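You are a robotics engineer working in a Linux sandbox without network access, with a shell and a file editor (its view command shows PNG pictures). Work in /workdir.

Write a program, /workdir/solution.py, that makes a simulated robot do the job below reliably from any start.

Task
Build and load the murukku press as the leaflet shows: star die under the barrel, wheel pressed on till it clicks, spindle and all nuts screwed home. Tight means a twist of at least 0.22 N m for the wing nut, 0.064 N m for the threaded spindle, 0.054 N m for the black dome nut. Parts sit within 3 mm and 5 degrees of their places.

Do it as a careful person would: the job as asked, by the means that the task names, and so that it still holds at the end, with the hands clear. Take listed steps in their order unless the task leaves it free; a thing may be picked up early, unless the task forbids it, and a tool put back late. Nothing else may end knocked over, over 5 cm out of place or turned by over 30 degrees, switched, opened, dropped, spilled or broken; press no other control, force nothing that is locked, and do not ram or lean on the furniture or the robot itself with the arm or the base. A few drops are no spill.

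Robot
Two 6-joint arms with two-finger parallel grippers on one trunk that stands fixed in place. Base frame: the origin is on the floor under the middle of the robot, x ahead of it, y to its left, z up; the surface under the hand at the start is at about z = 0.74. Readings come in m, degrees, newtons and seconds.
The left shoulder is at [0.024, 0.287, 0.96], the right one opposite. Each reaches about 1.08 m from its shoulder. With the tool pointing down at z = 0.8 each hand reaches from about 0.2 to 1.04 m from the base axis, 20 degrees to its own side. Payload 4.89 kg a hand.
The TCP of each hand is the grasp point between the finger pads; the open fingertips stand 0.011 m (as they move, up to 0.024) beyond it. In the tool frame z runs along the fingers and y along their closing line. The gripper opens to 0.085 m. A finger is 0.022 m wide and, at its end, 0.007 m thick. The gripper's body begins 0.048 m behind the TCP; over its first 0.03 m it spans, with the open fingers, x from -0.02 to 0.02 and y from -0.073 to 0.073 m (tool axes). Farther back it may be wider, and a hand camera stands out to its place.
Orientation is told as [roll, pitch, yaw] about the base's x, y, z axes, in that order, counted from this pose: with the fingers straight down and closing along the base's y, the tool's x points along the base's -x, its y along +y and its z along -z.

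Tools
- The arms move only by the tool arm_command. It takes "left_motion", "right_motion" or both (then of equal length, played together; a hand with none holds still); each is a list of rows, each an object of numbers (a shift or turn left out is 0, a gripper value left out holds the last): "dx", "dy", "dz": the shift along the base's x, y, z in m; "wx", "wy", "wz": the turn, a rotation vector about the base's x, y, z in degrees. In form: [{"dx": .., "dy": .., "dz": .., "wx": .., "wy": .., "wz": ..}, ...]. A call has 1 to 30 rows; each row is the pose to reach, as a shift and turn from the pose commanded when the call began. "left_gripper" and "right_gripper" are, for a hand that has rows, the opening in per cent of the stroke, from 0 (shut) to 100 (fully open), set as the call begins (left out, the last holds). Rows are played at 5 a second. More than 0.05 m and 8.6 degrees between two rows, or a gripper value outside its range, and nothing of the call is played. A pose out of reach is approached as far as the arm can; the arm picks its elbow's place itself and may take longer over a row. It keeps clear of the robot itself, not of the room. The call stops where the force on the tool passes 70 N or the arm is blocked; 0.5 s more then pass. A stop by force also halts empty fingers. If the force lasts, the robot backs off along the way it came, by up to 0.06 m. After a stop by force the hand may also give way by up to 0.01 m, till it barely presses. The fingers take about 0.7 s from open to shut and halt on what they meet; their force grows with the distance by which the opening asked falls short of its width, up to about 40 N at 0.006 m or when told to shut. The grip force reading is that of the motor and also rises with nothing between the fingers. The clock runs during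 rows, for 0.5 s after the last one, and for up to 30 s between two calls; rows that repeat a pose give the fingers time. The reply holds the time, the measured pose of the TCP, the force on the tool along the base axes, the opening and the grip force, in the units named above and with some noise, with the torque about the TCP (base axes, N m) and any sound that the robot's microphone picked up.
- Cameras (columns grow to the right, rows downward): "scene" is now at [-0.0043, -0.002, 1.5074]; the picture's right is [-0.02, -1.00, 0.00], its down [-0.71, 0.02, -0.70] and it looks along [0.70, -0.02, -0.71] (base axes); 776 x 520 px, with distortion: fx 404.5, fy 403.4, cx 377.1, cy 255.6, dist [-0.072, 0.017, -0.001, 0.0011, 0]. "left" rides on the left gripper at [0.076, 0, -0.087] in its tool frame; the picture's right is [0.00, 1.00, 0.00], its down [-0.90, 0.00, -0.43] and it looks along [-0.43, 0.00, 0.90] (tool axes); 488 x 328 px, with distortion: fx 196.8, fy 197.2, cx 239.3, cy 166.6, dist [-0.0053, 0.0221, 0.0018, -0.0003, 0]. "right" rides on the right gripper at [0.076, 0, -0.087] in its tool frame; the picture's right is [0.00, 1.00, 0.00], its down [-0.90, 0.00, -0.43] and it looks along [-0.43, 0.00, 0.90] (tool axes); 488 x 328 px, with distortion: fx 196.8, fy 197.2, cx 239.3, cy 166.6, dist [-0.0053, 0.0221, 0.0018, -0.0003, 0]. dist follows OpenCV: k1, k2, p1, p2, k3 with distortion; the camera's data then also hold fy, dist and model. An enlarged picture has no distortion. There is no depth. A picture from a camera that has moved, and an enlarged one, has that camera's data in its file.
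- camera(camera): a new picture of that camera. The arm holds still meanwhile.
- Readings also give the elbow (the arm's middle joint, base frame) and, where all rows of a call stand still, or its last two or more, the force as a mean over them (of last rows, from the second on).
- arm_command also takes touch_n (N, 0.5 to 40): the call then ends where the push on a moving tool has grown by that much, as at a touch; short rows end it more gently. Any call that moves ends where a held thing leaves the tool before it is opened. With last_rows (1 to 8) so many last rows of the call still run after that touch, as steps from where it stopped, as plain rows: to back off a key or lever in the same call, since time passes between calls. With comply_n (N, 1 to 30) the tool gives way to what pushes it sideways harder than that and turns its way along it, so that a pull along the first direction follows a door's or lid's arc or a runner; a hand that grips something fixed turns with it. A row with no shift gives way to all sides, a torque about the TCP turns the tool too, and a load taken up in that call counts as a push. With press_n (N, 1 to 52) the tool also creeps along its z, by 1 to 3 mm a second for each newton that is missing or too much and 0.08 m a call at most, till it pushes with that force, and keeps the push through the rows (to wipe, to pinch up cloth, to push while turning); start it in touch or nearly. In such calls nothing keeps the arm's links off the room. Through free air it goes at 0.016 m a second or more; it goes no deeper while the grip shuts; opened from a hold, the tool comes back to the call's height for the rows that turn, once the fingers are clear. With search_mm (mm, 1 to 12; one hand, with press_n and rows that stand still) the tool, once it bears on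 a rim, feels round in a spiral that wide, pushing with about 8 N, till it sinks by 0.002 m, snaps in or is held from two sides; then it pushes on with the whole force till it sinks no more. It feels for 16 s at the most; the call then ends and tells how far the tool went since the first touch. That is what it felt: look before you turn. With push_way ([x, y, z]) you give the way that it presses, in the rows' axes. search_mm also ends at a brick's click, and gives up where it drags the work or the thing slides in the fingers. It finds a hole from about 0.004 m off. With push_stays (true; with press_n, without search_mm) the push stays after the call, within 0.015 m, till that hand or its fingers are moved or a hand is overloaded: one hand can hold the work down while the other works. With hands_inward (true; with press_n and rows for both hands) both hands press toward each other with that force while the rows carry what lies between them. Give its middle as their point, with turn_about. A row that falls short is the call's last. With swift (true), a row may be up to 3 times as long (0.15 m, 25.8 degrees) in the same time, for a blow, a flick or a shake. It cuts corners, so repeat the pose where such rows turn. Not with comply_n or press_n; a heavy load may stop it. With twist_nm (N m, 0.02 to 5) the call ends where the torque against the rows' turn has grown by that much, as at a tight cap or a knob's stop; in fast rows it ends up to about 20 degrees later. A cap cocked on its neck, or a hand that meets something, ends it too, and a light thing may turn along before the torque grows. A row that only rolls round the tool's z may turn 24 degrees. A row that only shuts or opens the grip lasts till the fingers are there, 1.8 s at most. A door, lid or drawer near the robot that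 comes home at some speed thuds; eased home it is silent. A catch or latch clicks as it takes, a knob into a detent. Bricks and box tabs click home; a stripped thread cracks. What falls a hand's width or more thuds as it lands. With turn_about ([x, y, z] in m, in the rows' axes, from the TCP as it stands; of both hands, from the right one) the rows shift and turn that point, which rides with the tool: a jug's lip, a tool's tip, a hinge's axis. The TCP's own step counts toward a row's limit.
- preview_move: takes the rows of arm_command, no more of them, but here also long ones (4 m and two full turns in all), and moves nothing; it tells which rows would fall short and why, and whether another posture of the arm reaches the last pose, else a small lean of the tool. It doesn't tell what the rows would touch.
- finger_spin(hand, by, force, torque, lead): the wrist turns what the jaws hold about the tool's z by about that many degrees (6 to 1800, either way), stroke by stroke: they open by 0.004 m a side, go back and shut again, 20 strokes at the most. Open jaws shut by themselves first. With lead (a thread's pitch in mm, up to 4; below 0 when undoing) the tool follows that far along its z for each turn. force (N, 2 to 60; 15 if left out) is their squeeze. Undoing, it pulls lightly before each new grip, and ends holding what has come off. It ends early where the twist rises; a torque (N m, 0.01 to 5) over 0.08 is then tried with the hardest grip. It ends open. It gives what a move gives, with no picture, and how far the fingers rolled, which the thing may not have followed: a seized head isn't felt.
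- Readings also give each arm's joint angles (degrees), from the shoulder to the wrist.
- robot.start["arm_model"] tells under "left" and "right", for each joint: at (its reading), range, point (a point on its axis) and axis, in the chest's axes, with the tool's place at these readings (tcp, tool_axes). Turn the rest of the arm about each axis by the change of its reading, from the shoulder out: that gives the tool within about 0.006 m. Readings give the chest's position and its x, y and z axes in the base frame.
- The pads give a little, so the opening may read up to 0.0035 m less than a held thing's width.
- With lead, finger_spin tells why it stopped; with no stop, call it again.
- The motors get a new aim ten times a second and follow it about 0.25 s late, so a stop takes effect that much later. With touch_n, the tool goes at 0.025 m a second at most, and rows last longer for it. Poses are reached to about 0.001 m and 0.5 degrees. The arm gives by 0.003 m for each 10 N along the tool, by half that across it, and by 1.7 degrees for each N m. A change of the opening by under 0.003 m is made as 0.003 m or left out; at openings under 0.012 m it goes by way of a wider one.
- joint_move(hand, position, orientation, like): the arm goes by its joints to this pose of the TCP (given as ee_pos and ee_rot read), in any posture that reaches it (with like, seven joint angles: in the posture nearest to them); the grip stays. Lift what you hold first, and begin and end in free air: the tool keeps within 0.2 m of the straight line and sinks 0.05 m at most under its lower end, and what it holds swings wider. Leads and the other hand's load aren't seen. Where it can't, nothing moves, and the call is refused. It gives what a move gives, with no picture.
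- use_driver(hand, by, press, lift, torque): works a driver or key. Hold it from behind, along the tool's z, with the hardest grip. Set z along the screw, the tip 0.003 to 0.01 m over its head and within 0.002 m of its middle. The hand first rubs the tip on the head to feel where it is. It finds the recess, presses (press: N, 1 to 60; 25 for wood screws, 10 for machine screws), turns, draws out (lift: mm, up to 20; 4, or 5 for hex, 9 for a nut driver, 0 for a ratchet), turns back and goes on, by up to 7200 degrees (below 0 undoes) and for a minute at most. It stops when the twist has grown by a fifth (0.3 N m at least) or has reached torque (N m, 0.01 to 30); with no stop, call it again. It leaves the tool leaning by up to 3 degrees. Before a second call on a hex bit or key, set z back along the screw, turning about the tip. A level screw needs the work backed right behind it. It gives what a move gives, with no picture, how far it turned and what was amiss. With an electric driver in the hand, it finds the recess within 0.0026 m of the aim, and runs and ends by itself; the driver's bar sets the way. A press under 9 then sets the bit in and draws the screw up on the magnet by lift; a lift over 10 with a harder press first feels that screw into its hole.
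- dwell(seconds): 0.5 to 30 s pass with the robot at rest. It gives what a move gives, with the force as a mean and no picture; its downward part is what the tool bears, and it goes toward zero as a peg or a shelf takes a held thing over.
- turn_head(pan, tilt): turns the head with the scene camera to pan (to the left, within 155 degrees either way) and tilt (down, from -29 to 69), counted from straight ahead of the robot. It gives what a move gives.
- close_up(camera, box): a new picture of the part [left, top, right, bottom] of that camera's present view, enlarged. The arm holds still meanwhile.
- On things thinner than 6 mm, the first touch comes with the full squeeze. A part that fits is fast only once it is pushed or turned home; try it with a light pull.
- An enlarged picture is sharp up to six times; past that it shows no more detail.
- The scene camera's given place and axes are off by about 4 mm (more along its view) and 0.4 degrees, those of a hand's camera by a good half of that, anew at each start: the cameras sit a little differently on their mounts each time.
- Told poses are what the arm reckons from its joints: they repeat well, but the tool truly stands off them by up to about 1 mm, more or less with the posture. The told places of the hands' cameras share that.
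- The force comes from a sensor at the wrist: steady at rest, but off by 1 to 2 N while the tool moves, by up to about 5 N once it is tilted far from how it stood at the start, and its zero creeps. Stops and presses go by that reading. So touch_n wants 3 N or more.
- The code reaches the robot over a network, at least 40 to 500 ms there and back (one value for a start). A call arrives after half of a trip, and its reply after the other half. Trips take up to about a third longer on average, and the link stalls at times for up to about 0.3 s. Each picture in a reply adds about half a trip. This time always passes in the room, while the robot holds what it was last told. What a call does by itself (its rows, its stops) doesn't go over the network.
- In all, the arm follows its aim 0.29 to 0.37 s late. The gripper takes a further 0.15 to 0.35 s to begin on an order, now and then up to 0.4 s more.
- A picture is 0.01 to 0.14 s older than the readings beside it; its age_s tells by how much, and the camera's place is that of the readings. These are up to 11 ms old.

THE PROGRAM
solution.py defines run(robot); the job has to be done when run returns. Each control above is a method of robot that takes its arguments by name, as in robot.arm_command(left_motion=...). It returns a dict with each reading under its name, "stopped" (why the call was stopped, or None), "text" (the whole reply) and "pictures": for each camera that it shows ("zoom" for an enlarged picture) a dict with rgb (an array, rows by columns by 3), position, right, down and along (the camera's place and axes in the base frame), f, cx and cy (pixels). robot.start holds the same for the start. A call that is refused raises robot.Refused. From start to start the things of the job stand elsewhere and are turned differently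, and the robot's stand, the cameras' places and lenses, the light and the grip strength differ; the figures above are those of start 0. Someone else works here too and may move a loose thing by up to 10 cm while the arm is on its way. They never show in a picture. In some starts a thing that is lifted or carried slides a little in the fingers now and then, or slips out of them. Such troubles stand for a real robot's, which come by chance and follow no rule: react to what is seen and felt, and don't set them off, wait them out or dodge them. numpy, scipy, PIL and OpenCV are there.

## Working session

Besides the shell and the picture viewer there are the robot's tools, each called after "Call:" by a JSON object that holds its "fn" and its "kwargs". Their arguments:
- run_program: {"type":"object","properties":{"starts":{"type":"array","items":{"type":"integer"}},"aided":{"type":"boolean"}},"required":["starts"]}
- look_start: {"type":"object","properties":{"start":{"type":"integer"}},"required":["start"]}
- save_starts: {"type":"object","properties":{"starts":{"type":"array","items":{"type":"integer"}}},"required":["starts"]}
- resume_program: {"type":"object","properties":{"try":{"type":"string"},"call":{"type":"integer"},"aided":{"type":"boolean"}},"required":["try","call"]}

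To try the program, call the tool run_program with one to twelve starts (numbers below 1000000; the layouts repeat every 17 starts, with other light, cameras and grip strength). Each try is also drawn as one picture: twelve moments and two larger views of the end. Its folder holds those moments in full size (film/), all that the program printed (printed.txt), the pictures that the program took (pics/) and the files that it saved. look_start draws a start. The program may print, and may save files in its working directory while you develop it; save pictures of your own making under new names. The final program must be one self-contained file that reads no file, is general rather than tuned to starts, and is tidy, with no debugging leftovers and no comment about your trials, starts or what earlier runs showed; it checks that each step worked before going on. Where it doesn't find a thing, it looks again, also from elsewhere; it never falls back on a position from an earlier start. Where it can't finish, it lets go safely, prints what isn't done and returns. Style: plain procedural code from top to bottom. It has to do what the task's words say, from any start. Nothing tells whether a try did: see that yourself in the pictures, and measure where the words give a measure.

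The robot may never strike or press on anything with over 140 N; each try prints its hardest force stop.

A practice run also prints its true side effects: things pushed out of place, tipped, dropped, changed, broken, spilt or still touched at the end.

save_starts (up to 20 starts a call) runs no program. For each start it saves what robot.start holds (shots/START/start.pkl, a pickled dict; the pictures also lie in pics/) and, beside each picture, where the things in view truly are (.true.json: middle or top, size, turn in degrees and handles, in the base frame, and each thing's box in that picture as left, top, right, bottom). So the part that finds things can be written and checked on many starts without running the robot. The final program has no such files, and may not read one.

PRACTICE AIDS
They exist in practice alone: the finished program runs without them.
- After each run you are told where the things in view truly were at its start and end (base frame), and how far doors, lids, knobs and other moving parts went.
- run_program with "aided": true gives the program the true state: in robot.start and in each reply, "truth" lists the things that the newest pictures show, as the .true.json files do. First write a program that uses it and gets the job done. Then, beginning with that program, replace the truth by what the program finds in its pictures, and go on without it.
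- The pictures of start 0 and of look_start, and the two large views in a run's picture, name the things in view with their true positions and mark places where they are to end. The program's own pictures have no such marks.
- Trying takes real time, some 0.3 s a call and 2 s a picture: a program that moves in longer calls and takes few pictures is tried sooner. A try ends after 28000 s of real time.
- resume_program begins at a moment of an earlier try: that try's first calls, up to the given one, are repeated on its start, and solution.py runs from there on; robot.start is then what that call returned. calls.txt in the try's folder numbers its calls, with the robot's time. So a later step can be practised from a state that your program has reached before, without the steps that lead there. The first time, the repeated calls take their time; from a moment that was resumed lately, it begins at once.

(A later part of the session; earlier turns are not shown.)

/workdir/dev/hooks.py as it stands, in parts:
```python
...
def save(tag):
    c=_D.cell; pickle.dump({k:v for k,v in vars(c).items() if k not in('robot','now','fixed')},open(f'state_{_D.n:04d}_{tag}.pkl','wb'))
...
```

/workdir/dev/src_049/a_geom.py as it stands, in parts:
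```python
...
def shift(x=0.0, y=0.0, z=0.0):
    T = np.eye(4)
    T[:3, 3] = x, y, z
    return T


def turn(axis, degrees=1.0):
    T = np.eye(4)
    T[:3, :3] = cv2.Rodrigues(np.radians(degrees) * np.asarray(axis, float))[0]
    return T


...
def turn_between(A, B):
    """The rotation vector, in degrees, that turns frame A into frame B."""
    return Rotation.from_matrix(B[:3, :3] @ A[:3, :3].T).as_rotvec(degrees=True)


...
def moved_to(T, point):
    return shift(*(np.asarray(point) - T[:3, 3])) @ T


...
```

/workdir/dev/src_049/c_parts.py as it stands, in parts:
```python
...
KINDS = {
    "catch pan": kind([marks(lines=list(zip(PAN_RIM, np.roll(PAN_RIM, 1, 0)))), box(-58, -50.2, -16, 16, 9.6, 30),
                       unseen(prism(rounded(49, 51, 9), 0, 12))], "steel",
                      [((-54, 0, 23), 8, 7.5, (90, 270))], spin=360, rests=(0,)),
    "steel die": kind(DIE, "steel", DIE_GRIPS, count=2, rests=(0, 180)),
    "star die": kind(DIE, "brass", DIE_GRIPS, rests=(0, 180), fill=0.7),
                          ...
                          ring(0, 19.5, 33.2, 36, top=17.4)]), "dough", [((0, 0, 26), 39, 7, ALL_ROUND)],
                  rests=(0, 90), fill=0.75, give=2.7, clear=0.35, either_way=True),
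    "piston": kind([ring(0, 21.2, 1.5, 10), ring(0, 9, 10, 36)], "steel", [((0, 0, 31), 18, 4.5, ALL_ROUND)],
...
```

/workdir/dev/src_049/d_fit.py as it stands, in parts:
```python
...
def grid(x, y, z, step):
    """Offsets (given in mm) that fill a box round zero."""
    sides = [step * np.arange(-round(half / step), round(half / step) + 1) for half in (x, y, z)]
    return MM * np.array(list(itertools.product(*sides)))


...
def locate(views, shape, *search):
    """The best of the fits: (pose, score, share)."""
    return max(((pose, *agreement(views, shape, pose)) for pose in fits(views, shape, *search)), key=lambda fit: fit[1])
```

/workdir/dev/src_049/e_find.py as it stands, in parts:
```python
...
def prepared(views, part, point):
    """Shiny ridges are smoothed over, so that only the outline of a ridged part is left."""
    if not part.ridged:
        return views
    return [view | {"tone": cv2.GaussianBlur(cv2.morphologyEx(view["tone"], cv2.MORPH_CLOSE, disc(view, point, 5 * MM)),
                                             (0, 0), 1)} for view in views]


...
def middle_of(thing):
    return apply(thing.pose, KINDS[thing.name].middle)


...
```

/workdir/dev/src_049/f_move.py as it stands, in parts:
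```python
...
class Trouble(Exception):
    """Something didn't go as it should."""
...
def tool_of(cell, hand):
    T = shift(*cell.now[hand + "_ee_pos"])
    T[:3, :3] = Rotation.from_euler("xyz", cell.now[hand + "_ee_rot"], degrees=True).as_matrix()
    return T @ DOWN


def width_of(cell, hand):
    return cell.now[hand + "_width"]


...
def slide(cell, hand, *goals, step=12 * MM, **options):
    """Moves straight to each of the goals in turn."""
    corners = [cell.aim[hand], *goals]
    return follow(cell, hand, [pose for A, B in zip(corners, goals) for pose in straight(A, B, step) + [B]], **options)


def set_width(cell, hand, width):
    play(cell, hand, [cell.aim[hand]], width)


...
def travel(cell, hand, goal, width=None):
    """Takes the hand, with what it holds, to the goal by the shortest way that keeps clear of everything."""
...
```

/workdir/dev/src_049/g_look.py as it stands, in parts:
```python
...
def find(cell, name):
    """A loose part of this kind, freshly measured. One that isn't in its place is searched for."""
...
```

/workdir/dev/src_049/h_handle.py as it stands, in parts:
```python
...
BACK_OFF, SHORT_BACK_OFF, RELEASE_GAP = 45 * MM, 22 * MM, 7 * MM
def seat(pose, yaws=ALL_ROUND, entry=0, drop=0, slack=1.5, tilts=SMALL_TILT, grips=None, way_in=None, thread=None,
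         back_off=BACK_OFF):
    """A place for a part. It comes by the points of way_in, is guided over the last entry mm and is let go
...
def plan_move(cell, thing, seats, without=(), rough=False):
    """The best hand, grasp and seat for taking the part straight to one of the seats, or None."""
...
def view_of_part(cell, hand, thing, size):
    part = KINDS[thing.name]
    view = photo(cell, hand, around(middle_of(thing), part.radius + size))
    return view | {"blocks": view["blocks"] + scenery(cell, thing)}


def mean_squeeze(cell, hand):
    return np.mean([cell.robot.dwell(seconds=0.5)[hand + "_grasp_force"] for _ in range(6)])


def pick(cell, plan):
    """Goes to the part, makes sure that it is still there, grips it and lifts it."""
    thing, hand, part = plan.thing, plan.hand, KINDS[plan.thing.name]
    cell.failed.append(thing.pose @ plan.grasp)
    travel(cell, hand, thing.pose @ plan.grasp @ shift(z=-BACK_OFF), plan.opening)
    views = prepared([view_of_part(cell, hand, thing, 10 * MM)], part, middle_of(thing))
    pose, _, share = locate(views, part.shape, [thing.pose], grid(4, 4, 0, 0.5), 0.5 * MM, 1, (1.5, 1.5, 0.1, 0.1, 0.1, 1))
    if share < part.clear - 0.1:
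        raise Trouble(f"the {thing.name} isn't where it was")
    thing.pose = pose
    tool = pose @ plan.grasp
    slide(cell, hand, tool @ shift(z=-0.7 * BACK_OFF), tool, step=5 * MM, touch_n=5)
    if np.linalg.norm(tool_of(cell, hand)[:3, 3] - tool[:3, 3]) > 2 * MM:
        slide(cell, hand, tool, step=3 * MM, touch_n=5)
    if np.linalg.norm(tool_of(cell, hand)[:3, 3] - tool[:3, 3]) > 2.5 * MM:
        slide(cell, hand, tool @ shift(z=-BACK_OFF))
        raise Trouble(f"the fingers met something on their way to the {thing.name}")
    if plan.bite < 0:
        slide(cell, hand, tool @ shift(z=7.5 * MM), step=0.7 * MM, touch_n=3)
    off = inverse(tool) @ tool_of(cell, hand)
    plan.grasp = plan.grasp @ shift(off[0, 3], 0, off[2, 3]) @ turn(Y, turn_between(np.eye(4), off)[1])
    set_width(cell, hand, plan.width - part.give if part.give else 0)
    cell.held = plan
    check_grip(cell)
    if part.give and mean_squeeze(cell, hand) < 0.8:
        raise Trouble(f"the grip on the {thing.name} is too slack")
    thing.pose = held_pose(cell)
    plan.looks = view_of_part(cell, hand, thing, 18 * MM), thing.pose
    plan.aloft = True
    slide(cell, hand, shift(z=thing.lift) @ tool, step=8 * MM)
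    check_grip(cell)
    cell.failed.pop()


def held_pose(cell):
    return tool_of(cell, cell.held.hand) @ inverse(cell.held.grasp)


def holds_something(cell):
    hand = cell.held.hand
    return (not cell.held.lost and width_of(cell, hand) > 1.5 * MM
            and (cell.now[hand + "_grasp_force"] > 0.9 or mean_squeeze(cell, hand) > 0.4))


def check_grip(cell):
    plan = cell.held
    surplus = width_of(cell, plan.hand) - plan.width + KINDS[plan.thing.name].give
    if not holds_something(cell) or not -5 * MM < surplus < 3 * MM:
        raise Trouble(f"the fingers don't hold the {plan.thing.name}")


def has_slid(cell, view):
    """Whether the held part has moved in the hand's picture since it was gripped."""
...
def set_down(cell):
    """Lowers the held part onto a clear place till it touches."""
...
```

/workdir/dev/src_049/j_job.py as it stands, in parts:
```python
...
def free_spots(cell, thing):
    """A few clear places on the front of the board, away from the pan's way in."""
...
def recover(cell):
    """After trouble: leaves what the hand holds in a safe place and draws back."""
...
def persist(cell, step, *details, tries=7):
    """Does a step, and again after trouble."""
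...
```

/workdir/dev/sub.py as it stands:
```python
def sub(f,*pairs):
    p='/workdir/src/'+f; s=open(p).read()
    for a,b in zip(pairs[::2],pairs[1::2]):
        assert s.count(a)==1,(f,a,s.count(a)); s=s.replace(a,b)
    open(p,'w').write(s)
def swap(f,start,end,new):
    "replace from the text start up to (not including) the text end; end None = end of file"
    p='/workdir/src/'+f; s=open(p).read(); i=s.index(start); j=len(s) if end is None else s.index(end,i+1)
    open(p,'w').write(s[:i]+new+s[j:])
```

Call:
{"fn": "run_program", "kwargs": {"starts": [55,48], "aided": true}}

```text
start 55: the program ran to its end; ended at 181 s after 147 calls; force stops 0; side effects: none; picture: runs/050_start55/film.png
truly, at the start (base frame, m): catch pan middle [0.719, 0.427, 0.767], turned -82.0 degrees; brass star die middle [0.922, 0.29, 0.758], turned 3.0 degrees; spare steel die middle [0.729, 0.138, 0.758], turned 18.0 degrees; spare steel die middle [0.655, -0.194, 0.758], turned -131.0 degrees; brass barrel middle [0.864, 0.419, 0.783], turned 50.0 degrees; dough log middle [0.726, 0.047, 0.77], turned -68.0 degrees; piston middle [0.984, 0.005, 0.764], turned -25.0 degrees; green bridge bar middle [0.815, 0.295, 0.773], turned -90.0 degrees; pillar sleeve middle [0.915, -0.21, 0.794], turned -90.0 degrees; thick washer middle [0.835, -0.21, 0.763], turned -90.0 degrees; pillar sleeve middle [0.915, -0.265, 0.794], turned -90.0 degrees; thick washer middle [0.835, -0.265, 0.763], turned -90.0 degrees; wing nut middle [0.665, 0.052, 0.76], turned -152.0 degrees; wing nut middle [0.677, -0.047, 0.76], turned 133.0 degrees; threaded spindle middle [0.743, -0.192, 0.765], turned 138.0 degrees; red hand wheel middle [0.757, -0.332, 0.761], turned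 147.0 degrees
truly, at the end (base frame, m): catch pan middle [0.719, 0.427, 0.767], turned -82.0 degrees; brass star die middle [0.922, 0.29, 0.758], turned 3.0 degrees; spare steel die middle [0.729, 0.138, 0.758], turned 18.0 degrees; spare steel die middle [0.655, -0.194, 0.758], turned -131.0 degrees; brass barrel middle [0.864, 0.419, 0.783], turned 50.0 degrees; dough log middle [0.726, 0.047, 0.77], turned -68.0 degrees; piston middle [0.984, 0.005, 0.764], turned -25.0 degrees; green bridge bar middle [0.815, 0.295, 0.773], turned -90.0 degrees; pillar sleeve middle [0.915, -0.21, 0.794], turned -90.0 degrees; thick washer middle [0.835, -0.21, 0.763], turned -90.0 degrees; pillar sleeve middle [0.915, -0.265, 0.794], turned -90.0 degrees; thick washer middle [0.835, -0.265, 0.763], turned -90.0 degrees; wing nut middle [0.665, 0.052, 0.76], turned -152.0 degrees; wing nut middle [0.677, -0.047, 0.76], turned 133.0 degrees; threaded spindle middle [0.743, -0.192, 0.765], turned 138.0 degrees; red hand wheel middle [0.757, -0.332, 0.761], turned 147.0 degrees
A 1.30:36.4/0.3(1.30:52.4) 1.20:36.4/0.0(1.30:52.4) 1.50:36.4/0.1(1.40:52.4) 1.30:36.4/0.0(1.30:52.4) 1.30:36.4/0.1(1.20:52.4) 1.30:36.4/0.1(1.20:52.4) 1.30:36.4/0.0(1.30:52.4) 1.30:36.4/0.1(1.20:52.4) 1.30:36.4/0.1(1.50:52.4) 1.30:36.4/0.0(1.20:52.4) 1.30:36.4/0.1(1.30:52.4) 1.30:36.4/0.1(1.30:52.4) 1.30:36.4/0.2(1.40:52.4) 1.30:36.4/0.0(1.30:52.4) 1.30:36.4/0.0(1.40:52.4) 1.30:36.4/0.0(1.30:52.4) 1.30:36.4/0.1(1.00:52.4) 1.30:36.4/0.0(1.30:52.4) 1.20:36.4/0.1(1.30:52.4) 1.30:36.4/0.1(1.30:52.4) 1.30:36.4/0.0(1.20:52.4) 1.30:36.4/0.1(1.50:52.4) 1.20:36.4/0.1(1.30:52.4) 1.50:36.4/0.2(1.50:52.4) 1.20:36.4/0.0(1.50:52.4)
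time: 65.1
left_ee_pos: [0.6498, 0.2374, 1.067]
left_ee_rot: [0.0, 0.0, 0.0]
left_force: [-0.2, 0.2, -0.4]
left_mean force: [-0.07, 0.28, 0.02]
left_torque: [-0.03, -0.01, 0.0]
left_width: 0.0364
left_grasp_force: 0.0
left_joint angles: [4.7, 15.8, 0.0, 83.0, 98.8, 90.0, 4.6]
left_elbow: [0.1739, 0.4041, 1.3689]
right_ee_pos: [0.6395, -0.2654, 1.0148]
right_ee_rot: [0.0, 0.0, 0.0]
right_force: [0.2, -0.2, 0.4]
right_mean force: [0.1, -0.26, 0.41]
right_torque: [0.04, 0.03, 0.0]
right_width: 0.0852
right_grasp_force: 0.1
right_joint angles: [2.1, 14.9, 0.0, 92.0, 106.9, 90.0, 2.1]
right_elbow: 
B | 1 1.20:36.4/0.1>36.4 | 1 1.30:36.4/0.1>36.4 | 1 1.30:36.4/0.1>36.4 | 1 1.30:36.4/0.2>36.4 | 1 1.40:36.4/0.0>36.4 | 1 1.40:36.4/0.1>36.4 | 1 1.50:36.4/0.0>36.4 | 1 1.50:36.4/0.1>36.4 | 2 1.40:36.4/0.1>36.4 | 2 1.40:36.4/0.1>36.4 | 2 1.50:36.4/0.0>36.4 | 2 1.50:36.4/0.0>36.4 | 2 1.50:36.4/0.0>36.4 | 2 1.60:36.4/0.1>36.4 | 2 1.70:36.4/0.0>36.4 | 2 1.70:36.4/0.0>36.4 | 3 1.70:36.4/0.0>36.4 | 3 1.70:36.4/0.0>36.4 | 3 1.70:36.4/0.1>36.4 | 3 1.70:36.4/0.1>36.4 | 3 1.70:36.4/0.1>36.4 | 3 1.70:36.4/0.1>36.4 | 3 1.70:36.4/0.1>36.4 | 3 1.70:36.4/0.1>36.4

start 48: the program ran to its end; ended at 257 s after 147 calls; force stops 0; side effects: none; picture: runs/050_start48/film.png
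truly, at the start (base frame, m): catch pan middle [0.576, -0.031, 0.767], turned -140.0 degrees; brass star die middle [0.527, 0.301, 0.758], turned -65.0 degrees; spare steel die middle [0.586, -0.233, 0.758], turned -147.0 degrees; spare steel die middle [0.56, -0.459, 0.758], turned -32.0 degrees; brass barrel middle [0.788, 0.193, 0.783], turned -60.0 degrees; dough log middle [0.645, 0.139, 0.77], turned -19.0 degrees; piston middle [0.606, 0.302, 0.77], turned 150.0 degrees; green bridge bar middle [0.715, 0.195, 0.773], turned -90.0 degrees; pillar sleeve middle [0.815, -0.31, 0.794], turned -90.0 degrees; thick washer middle [0.735, -0.31, 0.763], turned -90.0 degrees; pillar sleeve middle [0.815, -0.365, 0.794], turned -90.0 degrees; thick washer middle [0.735, -0.365, 0.763], turned -90.0 degrees; wing nut middle [0.534, -0.142, 0.76], turned -120.0 degrees; wing nut middle [0.658, -0.154, 0.76], turned 116.0 degrees; threaded spindle middle [0.773, -0.405, 0.763], turned -109.0 degrees; red hand wheel middle [0.535, -0.34, 0.761], turned -164.0 degrees
truly, at the end (base frame, m): catch pan middle [0.576, -0.031, 0.767], turned -140.0 degrees; brass star die middle [0.527, 0.301, 0.758], turned -65.0 degrees; spare steel die middle [0.586, -0.233, 0.758], turned -147.0 degrees; spare steel die middle [0.56, -0.459, 0.758], turned -32.0 degrees; brass barrel middle [0.788, 0.193, 0.783], turned -60.0 degrees; dough log middle [0.645, 0.139, 0.77], turned -19.0 degrees; piston middle [0.606, 0.302, 0.77], turned 150.0 degrees; green bridge bar middle [0.715, 0.195, 0.773], turned -90.0 degrees; pillar sleeve middle [0.815, -0.31, 0.794], turned -90.0 degrees; thick washer middle [0.735, -0.31, 0.763], turned -90.0 degrees; pillar sleeve middle [0.815,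 -0.365, 0.794], turned -90.0 degrees; thick washer middle [0.735, -0.365, 0.763], turned -90.0 degrees; wing nut middle [0.534, -0.142, 0.76], turned -120.0 degrees; wing nut middle [0.658, -0.154, 0.76], turned 116.0 degrees; threaded spindle middle [0.773, -0.405, 0.763], turned -109.0 degrees; red hand wheel middle [0.535, -0.34, 0.761], turned -164.0 degrees
A 1.80:36.4/0.0(1.80:52.4) 1.80:36.4/0.1(1.80:52.4) 1.90:36.4/0.1(1.70:52.4) 1.90:36.4/0.1(1.80:52.4) 1.90:36.4/0.0(1.80:52.4) 1.70:36.4/0.1(1.80:52.4) 2.10:36.4/0.0(1.80:52.4) 1.90:36.4/0.1(1.70:52.4) 1.90:36.4/0.1(1.70:52.4) 1.80:36.4/0.1(1.70:52.4) 2.00:36.4/0.0(1.70:52.4) 1.80:36.4/0.0(1.80:52.4) 1.70:36.4/0.1(1.80:52.4) 1.80:36.4/0.0(1.70:52.4) 1.80:36.4/0.0(1.90:52.4) 1.80:36.4/0.2(1.80:52.4) 1.80:36.4/0.1(2.00:52.4) 1.80:36.4/0.0(1.80:52.4) 1.70:36.4/0.2(2.00:52.4) 1.80:36.4/0.1(1.80:52.4) 1.80:36.4/0.0(1.80:52.4) 1.80:36.4/0.0(1.90:52.4) 1.70:36.4/0.0(1.80:52.4) 1.80:36.4/0.1(1.80:52.4) 2.00:36.4/0.0(1.80:52.4)
time: 90.3
left_ee_pos: [0.5527, 0.0931, 1.0914]
left_ee_rot: [0.0, 0.0, 0.1]
left_force: [-0.4, 0.0, -0.1]
left_mean force: [-0.23, -0.04, -0.18]
left_torque: [0.01, -0.07, 0.02]
left_width: 0.0364
left_grasp_force: 0.0
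left_joint angles: [20.5, 11.7, 0.0, 84.6, 96.3, 90.0, 20.6]
left_elbow: [0.138, 0.383, 1.3759]
right_ee_pos: [0.507, -0.4284, 1.0467]
right_ee_rot: [0.0, 0.0, 0.1]
right_force: [0.0, 0.0, 0.3]
right_mean force: [-0.26, -0.14, 0.25]
right_torque: [-0.01, 0.0, 0.0]
right_width: 0.0852
right_grasp_force: 0.0
right_joint angles: [-18.5, -7.3, 0.0, 111.0, 103.7, 90.0, -18.6]
right
B | 1 1.70:36.4/0.0>36.4 | 1 1.80:36.4/0.0>36.4 | 1 1.80:36.4/0.0>36.4 | 1 1.80:36.4/0.1>36.4 | 1 1.80:36.4/0.1>36.4 | 1 1.90:36.4/0.1>36.4 | 1 1.90:36.4/0.1>36.4 | 1 1.90:36.4/0.1>36.4 | 2 1.90:36.4/0.0>36.4 | 2 2.00:36.4/0.0>36.4 | 2 2.10:36.4/0.1>36.4 | 2 2.20:36.4/0.0>36.4 | 2 2.20:36.4/0.0>36.4 | 2 2.20:36.4/0.0>36.4 | 2 2.20:36.4/0.1>36.4 | 2 2.40:36.4/0.0>36.4 | 3 2.10:36.4/0.0>36.4 | 3 2.10:36.4/0.0>36.4 | 3 2.10:36.4/0.1>36.4 | 3 2.20:36.4/0.1>36.4 | 3 2.20:36.4/0.1>36.4 | 3 2.30:36.4/0.2>36.4 | 3 2.40:36.4/0.0>36.4 | 3 2.40:36.4/0.2>36.4
```

```bash
cd /workdir && cat > /tmp/e.py <<'E'
exec(open('/workdir/dev/sub.py').read())
swap('h_handle.py','def pick(cell, plan):','    thing.pose = held_pose(cell)\n    plan.looks','''def pick(cell, plan):
    """Goes to the part, makes sure that it is still there, grips it and lifts it. The fingers would dent the dough
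    by shutting on it, so they are set a little narrower than it is and slid over it."""
    thing, hand, part = plan.thing, plan.hand, KINDS[plan.thing.name]
    cell.failed.append(thing.pose @ plan.grasp)
    travel(cell, hand, thing.pose @ plan.grasp @ shift(z=-BACK_OFF), plan.opening)
    views = prepared([view_of_part(cell, hand, thing, 10 * MM)], part, middle_of(thing))
    pose, _, share = locate(views, part.shape, [thing.pose], grid(4, 4, 0, 0.5), 0.5 * MM, 1, (1.5, 1.5, 0.1, 0.1, 0.1, 1))
    if share < part.clear - 0.1:
        raise Trouble(f"the {thing.name} isn't where it was")
    thing.pose = pose
    tool = pose @ plan.grasp
    if part.give:
        set_width(cell, hand, plan.width - part.give)
    slide(cell, hand, tool @ shift(z=-0.7 * BACK_OFF), tool, step=5 * MM, touch_n=5)
    if np.linalg.norm(tool_of(cell, hand)[:3, 3] - tool[:3, 3]) > 2 * MM:
        slide(cell, hand, tool, step=3 * MM, touch_n=5)
    if np.linalg.norm(tool_of(cell, hand)[:3, 3] - tool[:3, 3]) > 2.5 * MM:
        set_width(cell, hand, plan.opening)
        slide(cell, hand, tool @ shift(z=-BACK_OFF))
        raise Trouble(f"the fingers met something on their way to the {thing.name}")
    if plan.bite < 0:
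        slide(cell, hand, tool @ shift(z=7.5 * MM), step=0.7 * MM, touch_n=3)
    off = inverse(tool) @ tool_of(cell, hand)
    plan.grasp = plan.grasp @ shift(off[0, 3], 0, off[2, 3]) @ turn(Y, turn_between(np.eye(4), off)[1])
    if not part.give:
        set_width(cell, hand, 0)
    cell.held = plan
    check_grip(cell)
''')
sub('c_parts.py','give=2.7,','give=3,')
E
python3 /tmp/e.py; cat > dev/m5.py <<'E'
def dev_main(cell):
    persist(cell, get_ready, tries=2); save('ready')
    rng=np.random.default_rng(1); thing=find(cell,'dough')
    for i in range(9):
        try:
            KINDS['dough'].give=(3,2.6,3.6)[i%3]*MM
            place=seat(thing.pose,[0],slack=3,tilts=[(0,0,0,10,10,10,25,25,25)[i]])
            plan=plan_move(cell,thing,[place])
            if not plan: print('no plan'); continue
            e=rng.uniform(-1.2,1.2); plan.grasp=plan.grasp@shift(y=e*MM); cell.failed.append(thing.pose@plan.grasp)
            pick(cell,plan); F=mean_squeeze(cell,plan.hand)
            v=view_of_part(cell,plan.hand,SimpleNamespace(name='dough',pose=held_pose(cell)),18*MM); s=has_slid(cell,v)
            print(i,f'e {e:.1f} w {width_of(cell,plan.hand)/MM:.1f} F {F:.2f} slid {s}',end='; ')
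            plan.place.way_in=MM*np.array([(0,0,30),(0,0,7)]); set_down(cell)
        except Trouble as t:
            print(i,t,end='; '); recover(cell); thing=find(cell,'dough')
    find(cell,'dough')
E
python3 dev/build.py dev/m5.py
```

```text
2094 lines
```

Call:
{"fn": "run_program", "kwargs": {"starts": [55,48], "aided": true}}

```text
start 55: the program ran to its end; ended at 298 s after 154 calls; force stops 0; side effects: none; picture: runs/051_start55/film.png
truly, at the start (base frame, m): catch pan middle [0.719, 0.427, 0.767], turned -82.0 degrees; brass star die middle [0.922, 0.29, 0.758], turned 3.0 degrees; spare steel die middle [0.729, 0.138, 0.758], turned 18.0 degrees; spare steel die middle [0.655, -0.194, 0.758], turned -131.0 degrees; brass barrel middle [0.864, 0.419, 0.783], turned 50.0 degrees; dough log middle [0.726, 0.047, 0.77], turned -68.0 degrees; piston middle [0.984, 0.005, 0.764], turned -25.0 degrees; green bridge bar middle [0.815, 0.295, 0.773], turned -90.0 degrees; pillar sleeve middle [0.915, -0.21, 0.794], turned -90.0 degrees; thick washer middle [0.835, -0.21, 0.763], turned -90.0 degrees; pillar sleeve middle [0.915, -0.265, 0.794], turned -90.0 degrees; thick washer middle [0.835, -0.265, 0.763], turned -90.0 degrees; wing nut middle [0.665, 0.052, 0.76], turned -152.0 degrees; wing nut middle [0.677, -0.047, 0.76], turned 133.0 degrees; threaded spindle middle [0.743, -0.192, 0.765], turned 138.0 degrees; red hand wheel middle [0.757, -0.332, 0.761], turned 147.0 degrees
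truly, at the end (base frame, m): catch pan middle [0.719, 0.427, 0.767], turned -81.0 degrees; brass star die middle [0.922, 0.29, 0.758], turned 2.0 degrees; spare steel die middle [0.729, 0.138, 0.758], turned 18.0 degrees; spare steel die middle [0.655, -0.194, 0.758], turned -131.0 degrees; brass barrel middle [0.864, 0.419, 0.783], turned 50.0 degrees; dough log middle [0.73, 0.048, 0.77], turned -71.0 degrees; piston middle [0.984, 0.005, 0.764], turned -25.0 degrees; green bridge bar middle [0.815, 0.295, 0.773], turned -90.0 degrees; pillar sleeve middle [0.915, -0.21, 0.794], turned -90.0 degrees; thick washer middle [0.835, -0.21, 0.763], turned -90.0 degrees; pillar sleeve middle [0.915, -0.265, 0.794], turned -90.0 degrees; thick washer middle [0.835, -0.265, 0.763], turned -90.0 degrees; wing nut middle [0.66, 0.115, 0.76], turned 174.0 degrees; wing nut middle [0.677, -0.047, 0.76], turned 133.0 degrees; threaded spindle middle [0.742, -0.193, 0.765], turned -136.0 degrees; red hand wheel middle [0.757, -0.332, 0.761], turned 147.0 degrees
0 the fingers met something on their way to the dough; 1 the fingers met something on their way to the dough; 2 the fingers met something on their way to the dough; 3 the fingers met something on their way to the dough; 4 the fingers met something on their way to the dough; 5 the fingers met something on their way to the dough; 6 the fingers met something on their way to the dough; 7 the fingers met something on their way to the dough; 8 the fingers met something on their way to the dough;

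start 48: the program ran to its end; ended at 386 s after 155 calls; force stops 0; side effects: none; picture: runs/051_start48/film.png
truly, at the start (base frame, m): catch pan middle [0.576, -0.031, 0.767], turned -140.0 degrees; brass star die middle [0.527, 0.301, 0.758], turned -65.0 degrees; spare steel die middle [0.586, -0.233, 0.758], turned -147.0 degrees; spare steel die middle [0.56, -0.459, 0.758], turned -32.0 degrees; brass barrel middle [0.788, 0.193, 0.783], turned -60.0 degrees; dough log middle [0.645, 0.139, 0.77], turned -19.0 degrees; piston middle [0.606, 0.302, 0.77], turned 150.0 degrees; green bridge bar middle [0.715, 0.195, 0.773], turned -90.0 degrees; pillar sleeve middle [0.815, -0.31, 0.794], turned -90.0 degrees; thick washer middle [0.735, -0.31, 0.763], turned -90.0 degrees; pillar sleeve middle [0.815, -0.365, 0.794], turned -90.0 degrees; thick washer middle [0.735, -0.365, 0.763], turned -90.0 degrees; wing nut middle [0.534, -0.142, 0.76], turned -120.0 degrees; wing nut middle [0.658, -0.154, 0.76], turned 116.0 degrees; threaded spindle middle [0.773, -0.405, 0.763], turned -109.0 degrees; red hand wheel middle [0.535, -0.34, 0.761], turned -164.0 degrees
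truly, at the end (base frame, m): catch pan middle [0.576, -0.031, 0.767], turned -140.0 degrees; brass star die middle [0.527, 0.301, 0.758], turned -65.0 degrees; spare steel die middle [0.586, -0.233, 0.758], turned -147.0 degrees; spare steel die middle [0.56, -0.459, 0.758], turned -32.0 degrees; brass barrel middle [0.788, 0.193, 0.783], turned -60.0 degrees; dough log middle [0.648, 0.141, 0.77], turned -19.0 degrees; piston middle [0.606, 0.302, 0.77], turned 150.0 degrees; green bridge bar middle [0.715, 0.195, 0.773], turned -90.0 degrees; pillar sleeve middle [0.815, -0.31, 0.794], turned -90.0 degrees; thick washer middle [0.735, -0.31, 0.763], turned -90.0 degrees; pillar sleeve middle [0.815, -0.365, 0.794], turned -90.0 degrees; thick washer middle [0.735, -0.365, 0.763], turned -90.0 degrees; wing nut middle [0.534, -0.142, 0.76], turned -120.0 degrees; wing nut middle [0.658, -0.154, 0.76], turned 116.0 degrees; threaded spindle middle [0.773, -0.405, 0.763], turned -109.0 degrees; red hand wheel middle [0.535, -0.34, 0.761], turned -164.0 degrees
0 the fingers met something on their way to the dough; 1 the fingers met something on their way to the dough; 2 the fingers met something on their way to the dough; 3 the fingers met something on their way to the dough; 4 the fingers met something on their way to the dough; 5 the fingers met something on their way to the dough; 6 the fingers met something on their way to the dough; 7 the fingers met something on their way to the dough; 8 the fingers met something on their way to the dough;
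```

```bash
cd /workdir && W=190 dev/lg 051_start55 | awk -F'[][|]' '$2>=41' | grep -v -E 'fit_tumbled|> dwe' | head -34 | cut -c1-175; W=190 dev/lg 051_start48 | grep 'inspect dough' | tail -3
```

```text
[44|92s] locate inspect dough [-128.6 47.6 -0.5] tilt 0.6 dir -117 yaw -0 share 0.85 moved 1.0mm 0.6deg 1.2s
[44|92s] locate inspect dough [-128.7 47.4 -0.7] tilt 0.1 dir -94 yaw -0 share 0.85 moved 0.7mm 0.0deg 0.1s
[46|96s] locate pick dough [-128.9 47.4 -0.3] tilt 0.1 dir -122 yaw -0 share 0.75 moved 0.3mm 0.0deg 0.1s
[47|96s] > arm l 1 {'gripper': 41.964} [-128.7 47.1 87.2] [ 0.2 0. -14.9] F [-0.1 0.1 -0.3] T [-0.02 -0.01 -0.02] w 35.2 0.1 
[48|97s] > arm l 12 {'touch_n': 5} [-128.6 46.9 55.1] [ 0.2 0. -14.9] F [-0.5 -0.5 0.5] T [ 0.09 0.01 -0.01] w 35.6 0.8 stopped in row 10 (left hand): TOUCH
[49|100s] > arm l 6 {'touch_n': 5} [-129.1 46.8 54.6] [ 0.2 0. -14.9] F [-0.4 -0.5 0.3] T [ 0.07 0.05 -0.01] w 35.6 0.5 stopped in row 4 (left hand): TOUCH
[50|101s] > arm l 1 {'gripper': 61.639} [-129. 47. 53.7] [ 0.2 0. -14.9] F [ 0.1 -0.1 0.4] T [ 0.02 0.02 -0.03] w 52.4 0.0 
[55|107s] locate inspect dough [-128.8 47.5 -0.1] tilt 0.4 dir -139 yaw -0 share 0.90 moved 0.3mm 0.4deg 1.2s
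[55|107s] locate inspect dough [-128.9 47.4 -0.1] tilt 0.1 dir -94 yaw -0 share 0.87 moved 0.2mm 0.0deg 0.1s
[58|118s] locate pick dough [-128.4 47.2 -0. ] tilt 0.1 dir -117 yaw -0 share 0.71 moved 0.5mm 0.0deg 0.1s
[59|118s] > arm r 1 {'gripper': 42.411} [-130.2 47.9 87.3] [-0.3 0.1 30.1] F [-0.3 -0.1 1. ] T [ 0.03 -0.03 0. ] w 36.4 0.1 
[60|120s] > arm r 12 {'touch_n': 5} [-128. 48.2 55.1] [ 0.1 -0.2 30.1] F [ 0.4 -0.7 0.8] T [0.06 0.04 0. ] w 36.4 0.5 stopped in row 10 (right hand): TOUCH
[61|122s] > arm r 6 {'touch_n': 5} [-128.4 47.6 54. ] [ 0.1 -0.2 30.1] F [ 0.2 -0.9 1.9] T [ 0.04 -0.02 0. ] w 36.4 1.0 stopped in row 4 (right hand): TOUCH
[62|124s] > arm r 1 {'gripper': 61.639} [-128.5 47.6 54. ] [ 0.1 -0.2 30.1] F [-0.3 0.2 0.9] T [-0.04 -0.05 0.01] w 52.4 0.1 
[67|130s] locate inspect dough [-128.5 47.7 -0.2] tilt 0.8 dir -113 yaw -0 share 0.84 moved 0.5mm 0.8deg 1.8s
[67|130s] locate inspect dough [-128.6 47.4 -0.2] tilt 0.1 dir -94 yaw -0 share 0.81 moved 0.2mm 0.0deg 0.2s
[70|143s] locate pick dough [-129.4 47.6 -0.1] tilt 0.1 dir -116 yaw -0 share 0.82 moved 0.8mm 0.0deg 0.1s
[71|143s] > arm l 1 {'gripper': 41.295} [-129.9 46.6 87.1] [ -0.2 0.2 -44.8] F [-0.4 -0.1 -0.5] T [ 0.02 -0.05 -0.03] w 35.2 0.0 
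[72|144s] > arm l 12 {'touch_n': 5} [-129. 46.5 55.8] [ -0.2 0.1 -44.8] F [-0.1 0.3 1.5] T [ 0. -0.02 -0.03] w 35.2 0.2 stopped in row 11 (left hand): TOUCH
[73|147s] > arm l 6 {'touch_n': 5} [-130.2 46.7 54.8] [ 0.2 -0.2 -45.3] F [0.1 0. 0.8] T [ 0.09 0.01 -0.03] w 36.0 1.0 stopped in row 3 (left hand): TOUCH
[74|148s] > arm l 1 {'gripper': 61.639} [-130.2 46.7 54.8] [ 0.2 -0.2 -45.3] F [ 0. -0.3 -0.1] T [ 0.05 0.02 -0.04] w 52.8 0.0 
[79|155s] locate inspect dough [-129.3 47.5 -0.7] tilt 0.4 dir -125 yaw -0 share 0.90 moved 0.7mm 0.4deg 1.9s
[79|155s] locate inspect dough [-129.4 47.4 -0.7] tilt 0.1 dir -94 yaw -0 share 0.89 moved 0.8mm 0.0deg 0.2s
[82|168s] locate pick dough [-129. 47.1 -0.3] tilt 0.1 dir -113 yaw -0 share 0.88 moved 0.5mm 0.1deg 0.1s
[83|168s] > arm r 1 {'gripper': 41.964} [-125.7 57.2 85.9] [ 0. 10.2 60. ] F [ 0. -0.9 0.4] T [ 0.15 -0.02 -0.03] w 35.2 0.0 
[84|169s] > arm r 12 {'touch_n': 5} [-126.8 51.6 55. ] [ 0.1 10.2 60. ] F [-0.1 -0.7 1.2] T [0.11 0.02 0. ] w 35.6 0.3 stopped in row 10 (right hand): TOUCH
[85|172s] > arm r 6 {'touch_n': 5} [-127.3 51.5 54.3] [ 0. 10. 60.] F [-0.3 0. 1.9] T [ 0.02 -0.04 -0.01] w 36.0 0.9 stopped in row 4 (right hand): TOUCH
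[86|173s] > arm r 1 {'gripper': 61.639} [-127.3 51.5 54.3] [ 0. 10. 60.] F [-0.1 -0.7 0.7] T [ 0.1 -0.02 -0.03] w 52.8 0.1 
[91|180s] locate inspect dough [-129. 47.8 -0.2] tilt 1.4 dir -114 yaw -0 share 0.75 moved 0.8mm 1.3deg 1.9s
[91|180s] locate inspect dough [-129.2 47.4 -0.1] tilt 0.1 dir -94 yaw -0 share 0.69 moved 0.2mm 0.0deg 0.2s
[94|192s] locate pick dough [-129.6 47.4 -0. ] tilt 0.1 dir -121 yaw -0 share 0.79 moved 0.4mm 0.0deg 0.1s
[95|192s] > arm l 1 {'gripper': 42.411} [-126.8 36.5 86.3] [ -0.2 10. -74.8] F [ 0. 0.1 -0.1] T [-0.02 0.01 -0.03] w 36.4 0.0 
[96|194s] > arm l 12 {'touch_n': 5} [-128.9 42.4 54.7] [ -0.2 10. -74.8] F [-0.1 -0.2 -0.3] T [ 0.06 -0.01 -0.03] w 36.4 0.0 stopped in row 10 (left hand): TOUCH
[97|196s] > arm l 6 {'touch_n': 5} [-128.7 42. 54. ] [ 0. 10. -74.9] F [-0.3 -0.1 0.6] T [ 0.03 -0.04 -0.03] w 36.8 0.3 stopped in row 3 (left hand): TOUCH
[151|377s] locate inspect dough [-106.7 241.3 1.7] tilt 0.2 dir -45 yaw -0 share 0.85 moved 0.7mm 0.0deg 0.1s
[155|385s] locate inspect dough [-106.6 241.2 1.2] tilt 0.1 dir -120 yaw -0 share 0.91 moved 0.3mm 0.2deg 1.9s
[155|385s] locate inspect dough [-106.6 241.2 1.2] tilt 0.2 dir -45 yaw -0 share 0.90 moved 0.2mm 0.0deg 0.2s
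```

```bash
cd /workdir && cp dev/src_049/h_handle.py dev/src_049/c_parts.py src/ && cat > solution.py <<'E'
import numpy as np
def run(robot):
    T=[robot.start["time"]]
    def go(w):
        t0=T[0]; r=robot.arm_command(right_motion=[{"dz":0.0}],right_gripper=float(np.interp(w,(0,20.8,43.2,85.3),(0,25,50,100)))); T[0]=r["time"]
        return r["time"]-t0,r["right_width"]*1000,r["right_grasp_force"],bool(r["stopped"])
    for gap in (42.5,46,58,49,44,55,62,53):
        out=[]
        for i in range(4):
            g=go(gap)[1]; d,w,f,s=go(36.3); q=[robot.dwell(seconds=0.5) for _ in range(3)]; T[0]=q[-1]["time"]
            out.append(f"{g:.1f} {d:.1f}s {w:.1f}{'!'*s}>{q[-1]['right_width']*1000:.1f} F{np.mean([x['right_grasp_force'] for x in q]):.1f}")
        print(*out,sep=" | ")
E
```

```text
(no output)
```

Call:
{"fn": "resume_program", "kwargs": {"try": "049_start55", "call": 52}}

```text
start 55: the program ran to its end; ended at 305 s after 160 calls; force stops 0; side effects: none; picture: runs/052_start55/film.png
truly, at the start (base frame, m): catch pan middle [0.719, 0.427, 0.767], turned -82.0 degrees; brass star die middle [0.922, 0.29, 0.758], turned 3.0 degrees; spare steel die middle [0.729, 0.138, 0.758], turned 18.0 degrees; spare steel die middle [0.655, -0.194, 0.758], turned -131.0 degrees; brass barrel middle [0.864, 0.419, 0.783], turned 50.0 degrees; dough log middle [0.726, 0.047, 0.77], turned -68.0 degrees; piston middle [0.984, 0.005, 0.764], turned -25.0 degrees; green bridge bar middle [0.815, 0.295, 0.773], turned -90.0 degrees; pillar sleeve middle [0.915, -0.21, 0.794], turned -90.0 degrees; thick washer middle [0.835, -0.21, 0.763], turned -90.0 degrees; pillar sleeve middle [0.915, -0.265, 0.794], turned -90.0 degrees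; thick washer middle [0.835, -0.265, 0.763], turned -90.0 degrees; wing nut middle [0.665, 0.052, 0.76], turned -152.0 degrees; wing nut middle [0.677, -0.047, 0.76], turned 133.0 degrees; threaded spindle middle [0.743, -0.192, 0.765], turned 138.0 degrees; red hand wheel middle [0.757, -0.332, 0.761], turned 147.0 degrees
truly, at the end (base frame, m): catch pan middle [0.719, 0.427, 0.767], turned -82.0 degrees; brass star die middle [0.922, 0.29, 0.758], turned 3.0 degrees; spare steel die middle [0.729, 0.138, 0.758], turned 18.0 degrees; spare steel die middle [0.655, -0.194, 0.758], turned -131.0 degrees; brass barrel middle [0.864, 0.419, 0.783], turned 50.0 degrees; dough log middle [0.726, 0.047, 0.77], turned -69.0 degrees; green bridge bar middle [0.815, 0.295, 0.773], turned -90.0 degrees; pillar sleeve middle [0.915, -0.21, 0.794], turned -90.0 degrees; thick washer middle [0.835, -0.21, 0.763], turned -90.0 degrees; pillar sleeve middle [0.915, -0.265, 0.794], turned -90.0 degrees; thick washer middle [0.835, -0.265, 0.763], turned -90.0 degrees; wing nut middle [0.665, 0.052, 0.76], turned -152.0 degrees; wing nut middle [0.677, -0.047, 0.76], turned 133.0 degrees; threaded spindle middle [0.742, -0.193, 0.765], turned -137.0 degrees; red hand wheel middle [0.757, -0.332, 0.761], turned 147.0 degrees; purple work board middle [0.795, 0.0, 0.76], turned -90.0 degrees
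42.0 1.9s 30.8>36.4 F0.3 | 42.0 1.3s 36.4>36.4 F0.2 | 42.4 1.3s 36.4>36.4 F0.1 | 42.4 1.3s 36.4>36.4 F0.0
45.2 1.3s 36.4>36.4 F0.1 | 45.2 1.1s 36.4>36.4 F0.0 | 45.2 1.3s 36.4>36.4 F0.1 | 45.2 1.3s 36.4>36.4 F0.1
57.2 1.5s 36.4>36.4 F0.0 | 57.2 1.3s 36.4>36.4 F0.2 | 57.2 1.3s 36.4>36.4 F0.1 | 57.2 1.3s 36.4>36.4 F0.1
48.4 1.3s 36.4>36.4 F0.0 | 48.4 1.3s 36.4>36.4 F0.1 | 48.4 1.3s 36.4>36.4 F0.1 | 48.4 1.2s 36.4>36.4 F0.1
43.2 1.2s 36.4>36.4 F0.1 | 43.2 1.3s 36.4>36.4 F0.1 | 43.2 1.1s 36.4>36.4 F0.1 | 43.2 1.1s 36.4>36.4 F0.1
54.4 1.5s 36.4>36.4 F0.1 | 54.4 1.3s 36.4>36.4 F0.1 | 54.4 1.5s 36.4>36.4 F0.1 | 54.4 1.3s 36.4>36.4 F0.0
61.2 1.3s 36.4>36.4 F0.1 | 61.2 1.3s 36.4>36.4 F0.0 | 61.2 1.2s 36.4>36.4 F0.0 | 61.2 1.5s 36.4>36.4 F0.0
52.4 1.2s 36.4>36.4 F0.1 | 52.4 1.2s 36.4>36.4 F0.1 | 52.4 1.3s 36.4>36.4 F0.0 | 52.4 1.5s 36.4>36.4 F0.0
```

```bash
cd /workdir && cat > solution.py <<'E'
import numpy as np
def run(robot):
    T=[robot.start["time"]]
    def go(w):
        t0=T[0]; r=robot.arm_command(right_motion=[{"dz":0.0}],right_gripper=float(np.interp(w,(0,20.8,43.2,85.3),(0,25,50,100)))); T[0]=r["time"]
        return r["time"]-t0,r["right_width"]*1000,r["right_grasp_force"],bool(r["stopped"])
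    turns=0
    for gap,to in ((53,37.6),(42.5,37.6),(48,36.3),(59,36.3),(46,36.3),(50,36.3),(53,36.3)):
        out=[]
        for i in range(3):
            g=go(gap)[1]; d,w,f,s=go(to); q=[robot.dwell(seconds=0.5) for _ in range(3)]; T[0]=q[-1]["time"]
            out.append(f"{g:.1f} {d:.1f}s {w:.1f}{'!'*s}>{q[-1]['right_width']*1000:.1f} F{np.mean([x['right_grasp_force'] for x in q]):.1f}")
            if d>1.7 or s or abs(w-to)>2:
                turns+=1
                if turns>1: print(*out,sep=" | "); return
                go(55); T[0]=robot.arm_command(right_motion=[{"wz":-15*k} for k in range(1,7)])["time"]; out.append("TURN")
        print(*out,sep=" | ")
E
```

```text
(no output)
```

Call:
{"fn": "resume_program", "kwargs": {"try": "049_start55", "call": 52}}

```text
start 55: the program ran to its end; ended at 194 s after 62 calls; force stops 0; side effects: murukku dough is still touched; picture: runs/053_start55/film.png
truly, at the start (base frame, m): catch pan middle [0.719, 0.427, 0.767], turned -82.0 degrees; brass star die middle [0.922, 0.29, 0.758], turned 3.0 degrees; spare steel die middle [0.729, 0.138, 0.758], turned 18.0 degrees; spare steel die middle [0.655, -0.194, 0.758], turned -131.0 degrees; brass barrel middle [0.864, 0.419, 0.783], turned 50.0 degrees; dough log middle [0.726, 0.047, 0.77], turned -68.0 degrees; piston middle [0.984, 0.005, 0.764], turned -25.0 degrees; green bridge bar middle [0.815, 0.295, 0.773], turned -90.0 degrees; pillar sleeve middle [0.915, -0.21, 0.794], turned -90.0 degrees; thick washer middle [0.835, -0.21, 0.763], turned -90.0 degrees; pillar sleeve middle [0.915, -0.265, 0.794], turned -90.0 degrees; thick washer middle [0.835, -0.265, 0.763], turned -90.0 degrees; wing nut middle [0.665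, 0.052, 0.76], turned -152.0 degrees; wing nut middle [0.677, -0.047, 0.76], turned 133.0 degrees; threaded spindle middle [0.743, -0.192, 0.765], turned 138.0 degrees; red hand wheel middle [0.757, -0.332, 0.761], turned 147.0 degrees
truly, at the end (base frame, m): catch pan middle [0.719, 0.427, 0.767], turned -82.0 degrees; brass star die middle [0.922, 0.29, 0.758], turned 2.0 degrees; spare steel die middle [0.729, 0.138, 0.758], turned 18.0 degrees; brass barrel middle [0.864, 0.419, 0.783], turned 50.0 degrees; dough log middle [0.727, 0.047, 0.77], turned -71.0 degrees; green bridge bar middle [0.815, 0.295, 0.773], turned -90.0 degrees; pillar sleeve middle [0.915, -0.21, 0.794], turned -90.0 degrees; wing nut middle [0.665, 0.052, 0.76], turned -152.0 degrees; wing nut middle [0.677, -0.047, 0.76], turned 133.0 degrees; threaded spindle middle [0.742, -0.193, 0.765], turned -137.0 degrees; purple work board middle [0.795, 0.0, 0.76], turned -90.0 degrees; green press frame middle [0.855, 0.0, 0.833], turned -90.0 degrees; green work board middle [0.845, 0.0, 0.505], turned -90.0 degrees; spacer sleeve middle [0.745, -0.13, 0.509], turned -90.0 degrees; spacer sleeve middle [0.74, 0.235, 0.509], turned -90.0 degrees; spacer sleeve middle [0.745, -0.18, 0.509], turned -90.0 degrees
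52.0 1.3s 37.6>37.6 F0.4 | 52.4 1.5s 37.6>37.6 F0.7 | 52.8 1.3s 38.0>38.0 F0.8
42.0 1.3s 37.2>37.2 F0.8 | 42.0 1.1s 37.6>37.6 F0.8 | 42.4 1.3s 37.6>37.6 F1.1
47.6 1.5s 36.0>36.0 F1.4 | 48.0 1.2s 36.4>36.4 F1.1 | 47.2 2.1s 36.4!>36.8 F0.7 | TURN
58.8 1.5s 36.0>36.0 F1.4 | 58.8 1.3s 36.4>36.4 F0.9 | 58.4 2.2s 36.4!>36.4 F0.3
```

```bash
cd /workdir && cat > /tmp/e.py <<'E'
exec(open('/workdir/dev/sub.py').read())
sub('c_parts.py','give=2.7,','give=1.4,')
sub('h_handle.py','mean_squeeze(cell, hand) < 0.8:','mean_squeeze(cell, hand) < 0.3:','mean_squeeze(cell, hand) > 0.4)','mean_squeeze(cell, hand) > 0.25)')
E
python3 /tmp/e.py; cat > dev/m5.py <<'E'
PACE=[0.35]
_ra=rows_along
def rows_along(start,legs,pace=1.0): return _ra(start,legs,PACE[0] if pace<1 else pace)
def dev_main(cell):
    persist(cell, get_ready, tries=2); save('ready')
    thing=find(cell,'dough'); spots=free_spots(cell,thing)[:2]
    for i in range(7):
        try:
            PACE[0]=(0.35,0.35,0.35,0.6,0.6,0.99,0.99)[i]
            place=seat(moved_to(cell.base,spots[i%2]),[50*i],slack=3,tilts=[(0,15,25,0,15,0,15)[i]],way_in=[(0,0,70),(0,0,7)])
            plan=plan_move(cell,thing,[place]) or plan_move(cell,thing,[seat(place.pose,slack=3)])
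            pick(cell,plan)
            travel(cell, plan.hand, shift(*plan.place.way_in[0]) @ plan.goal @ plan.grasp)
            F=mean_squeeze(cell,plan.hand)
            v=view_of_part(cell,plan.hand,SimpleNamespace(name='dough',pose=held_pose(cell)),18*MM); s=has_slid(cell,v)
            print(i,f'w {width_of(cell,plan.hand)/MM:.1f} F {F:.2f} slid {s}',end='; ')
            set_down(cell)
        except Trouble as t:
            print(i,str(t)[:70],end='; '); recover(cell); thing=find(cell,'dough')
E
python3 dev/build.py dev/m5.py
```

```text
2093 lines
```

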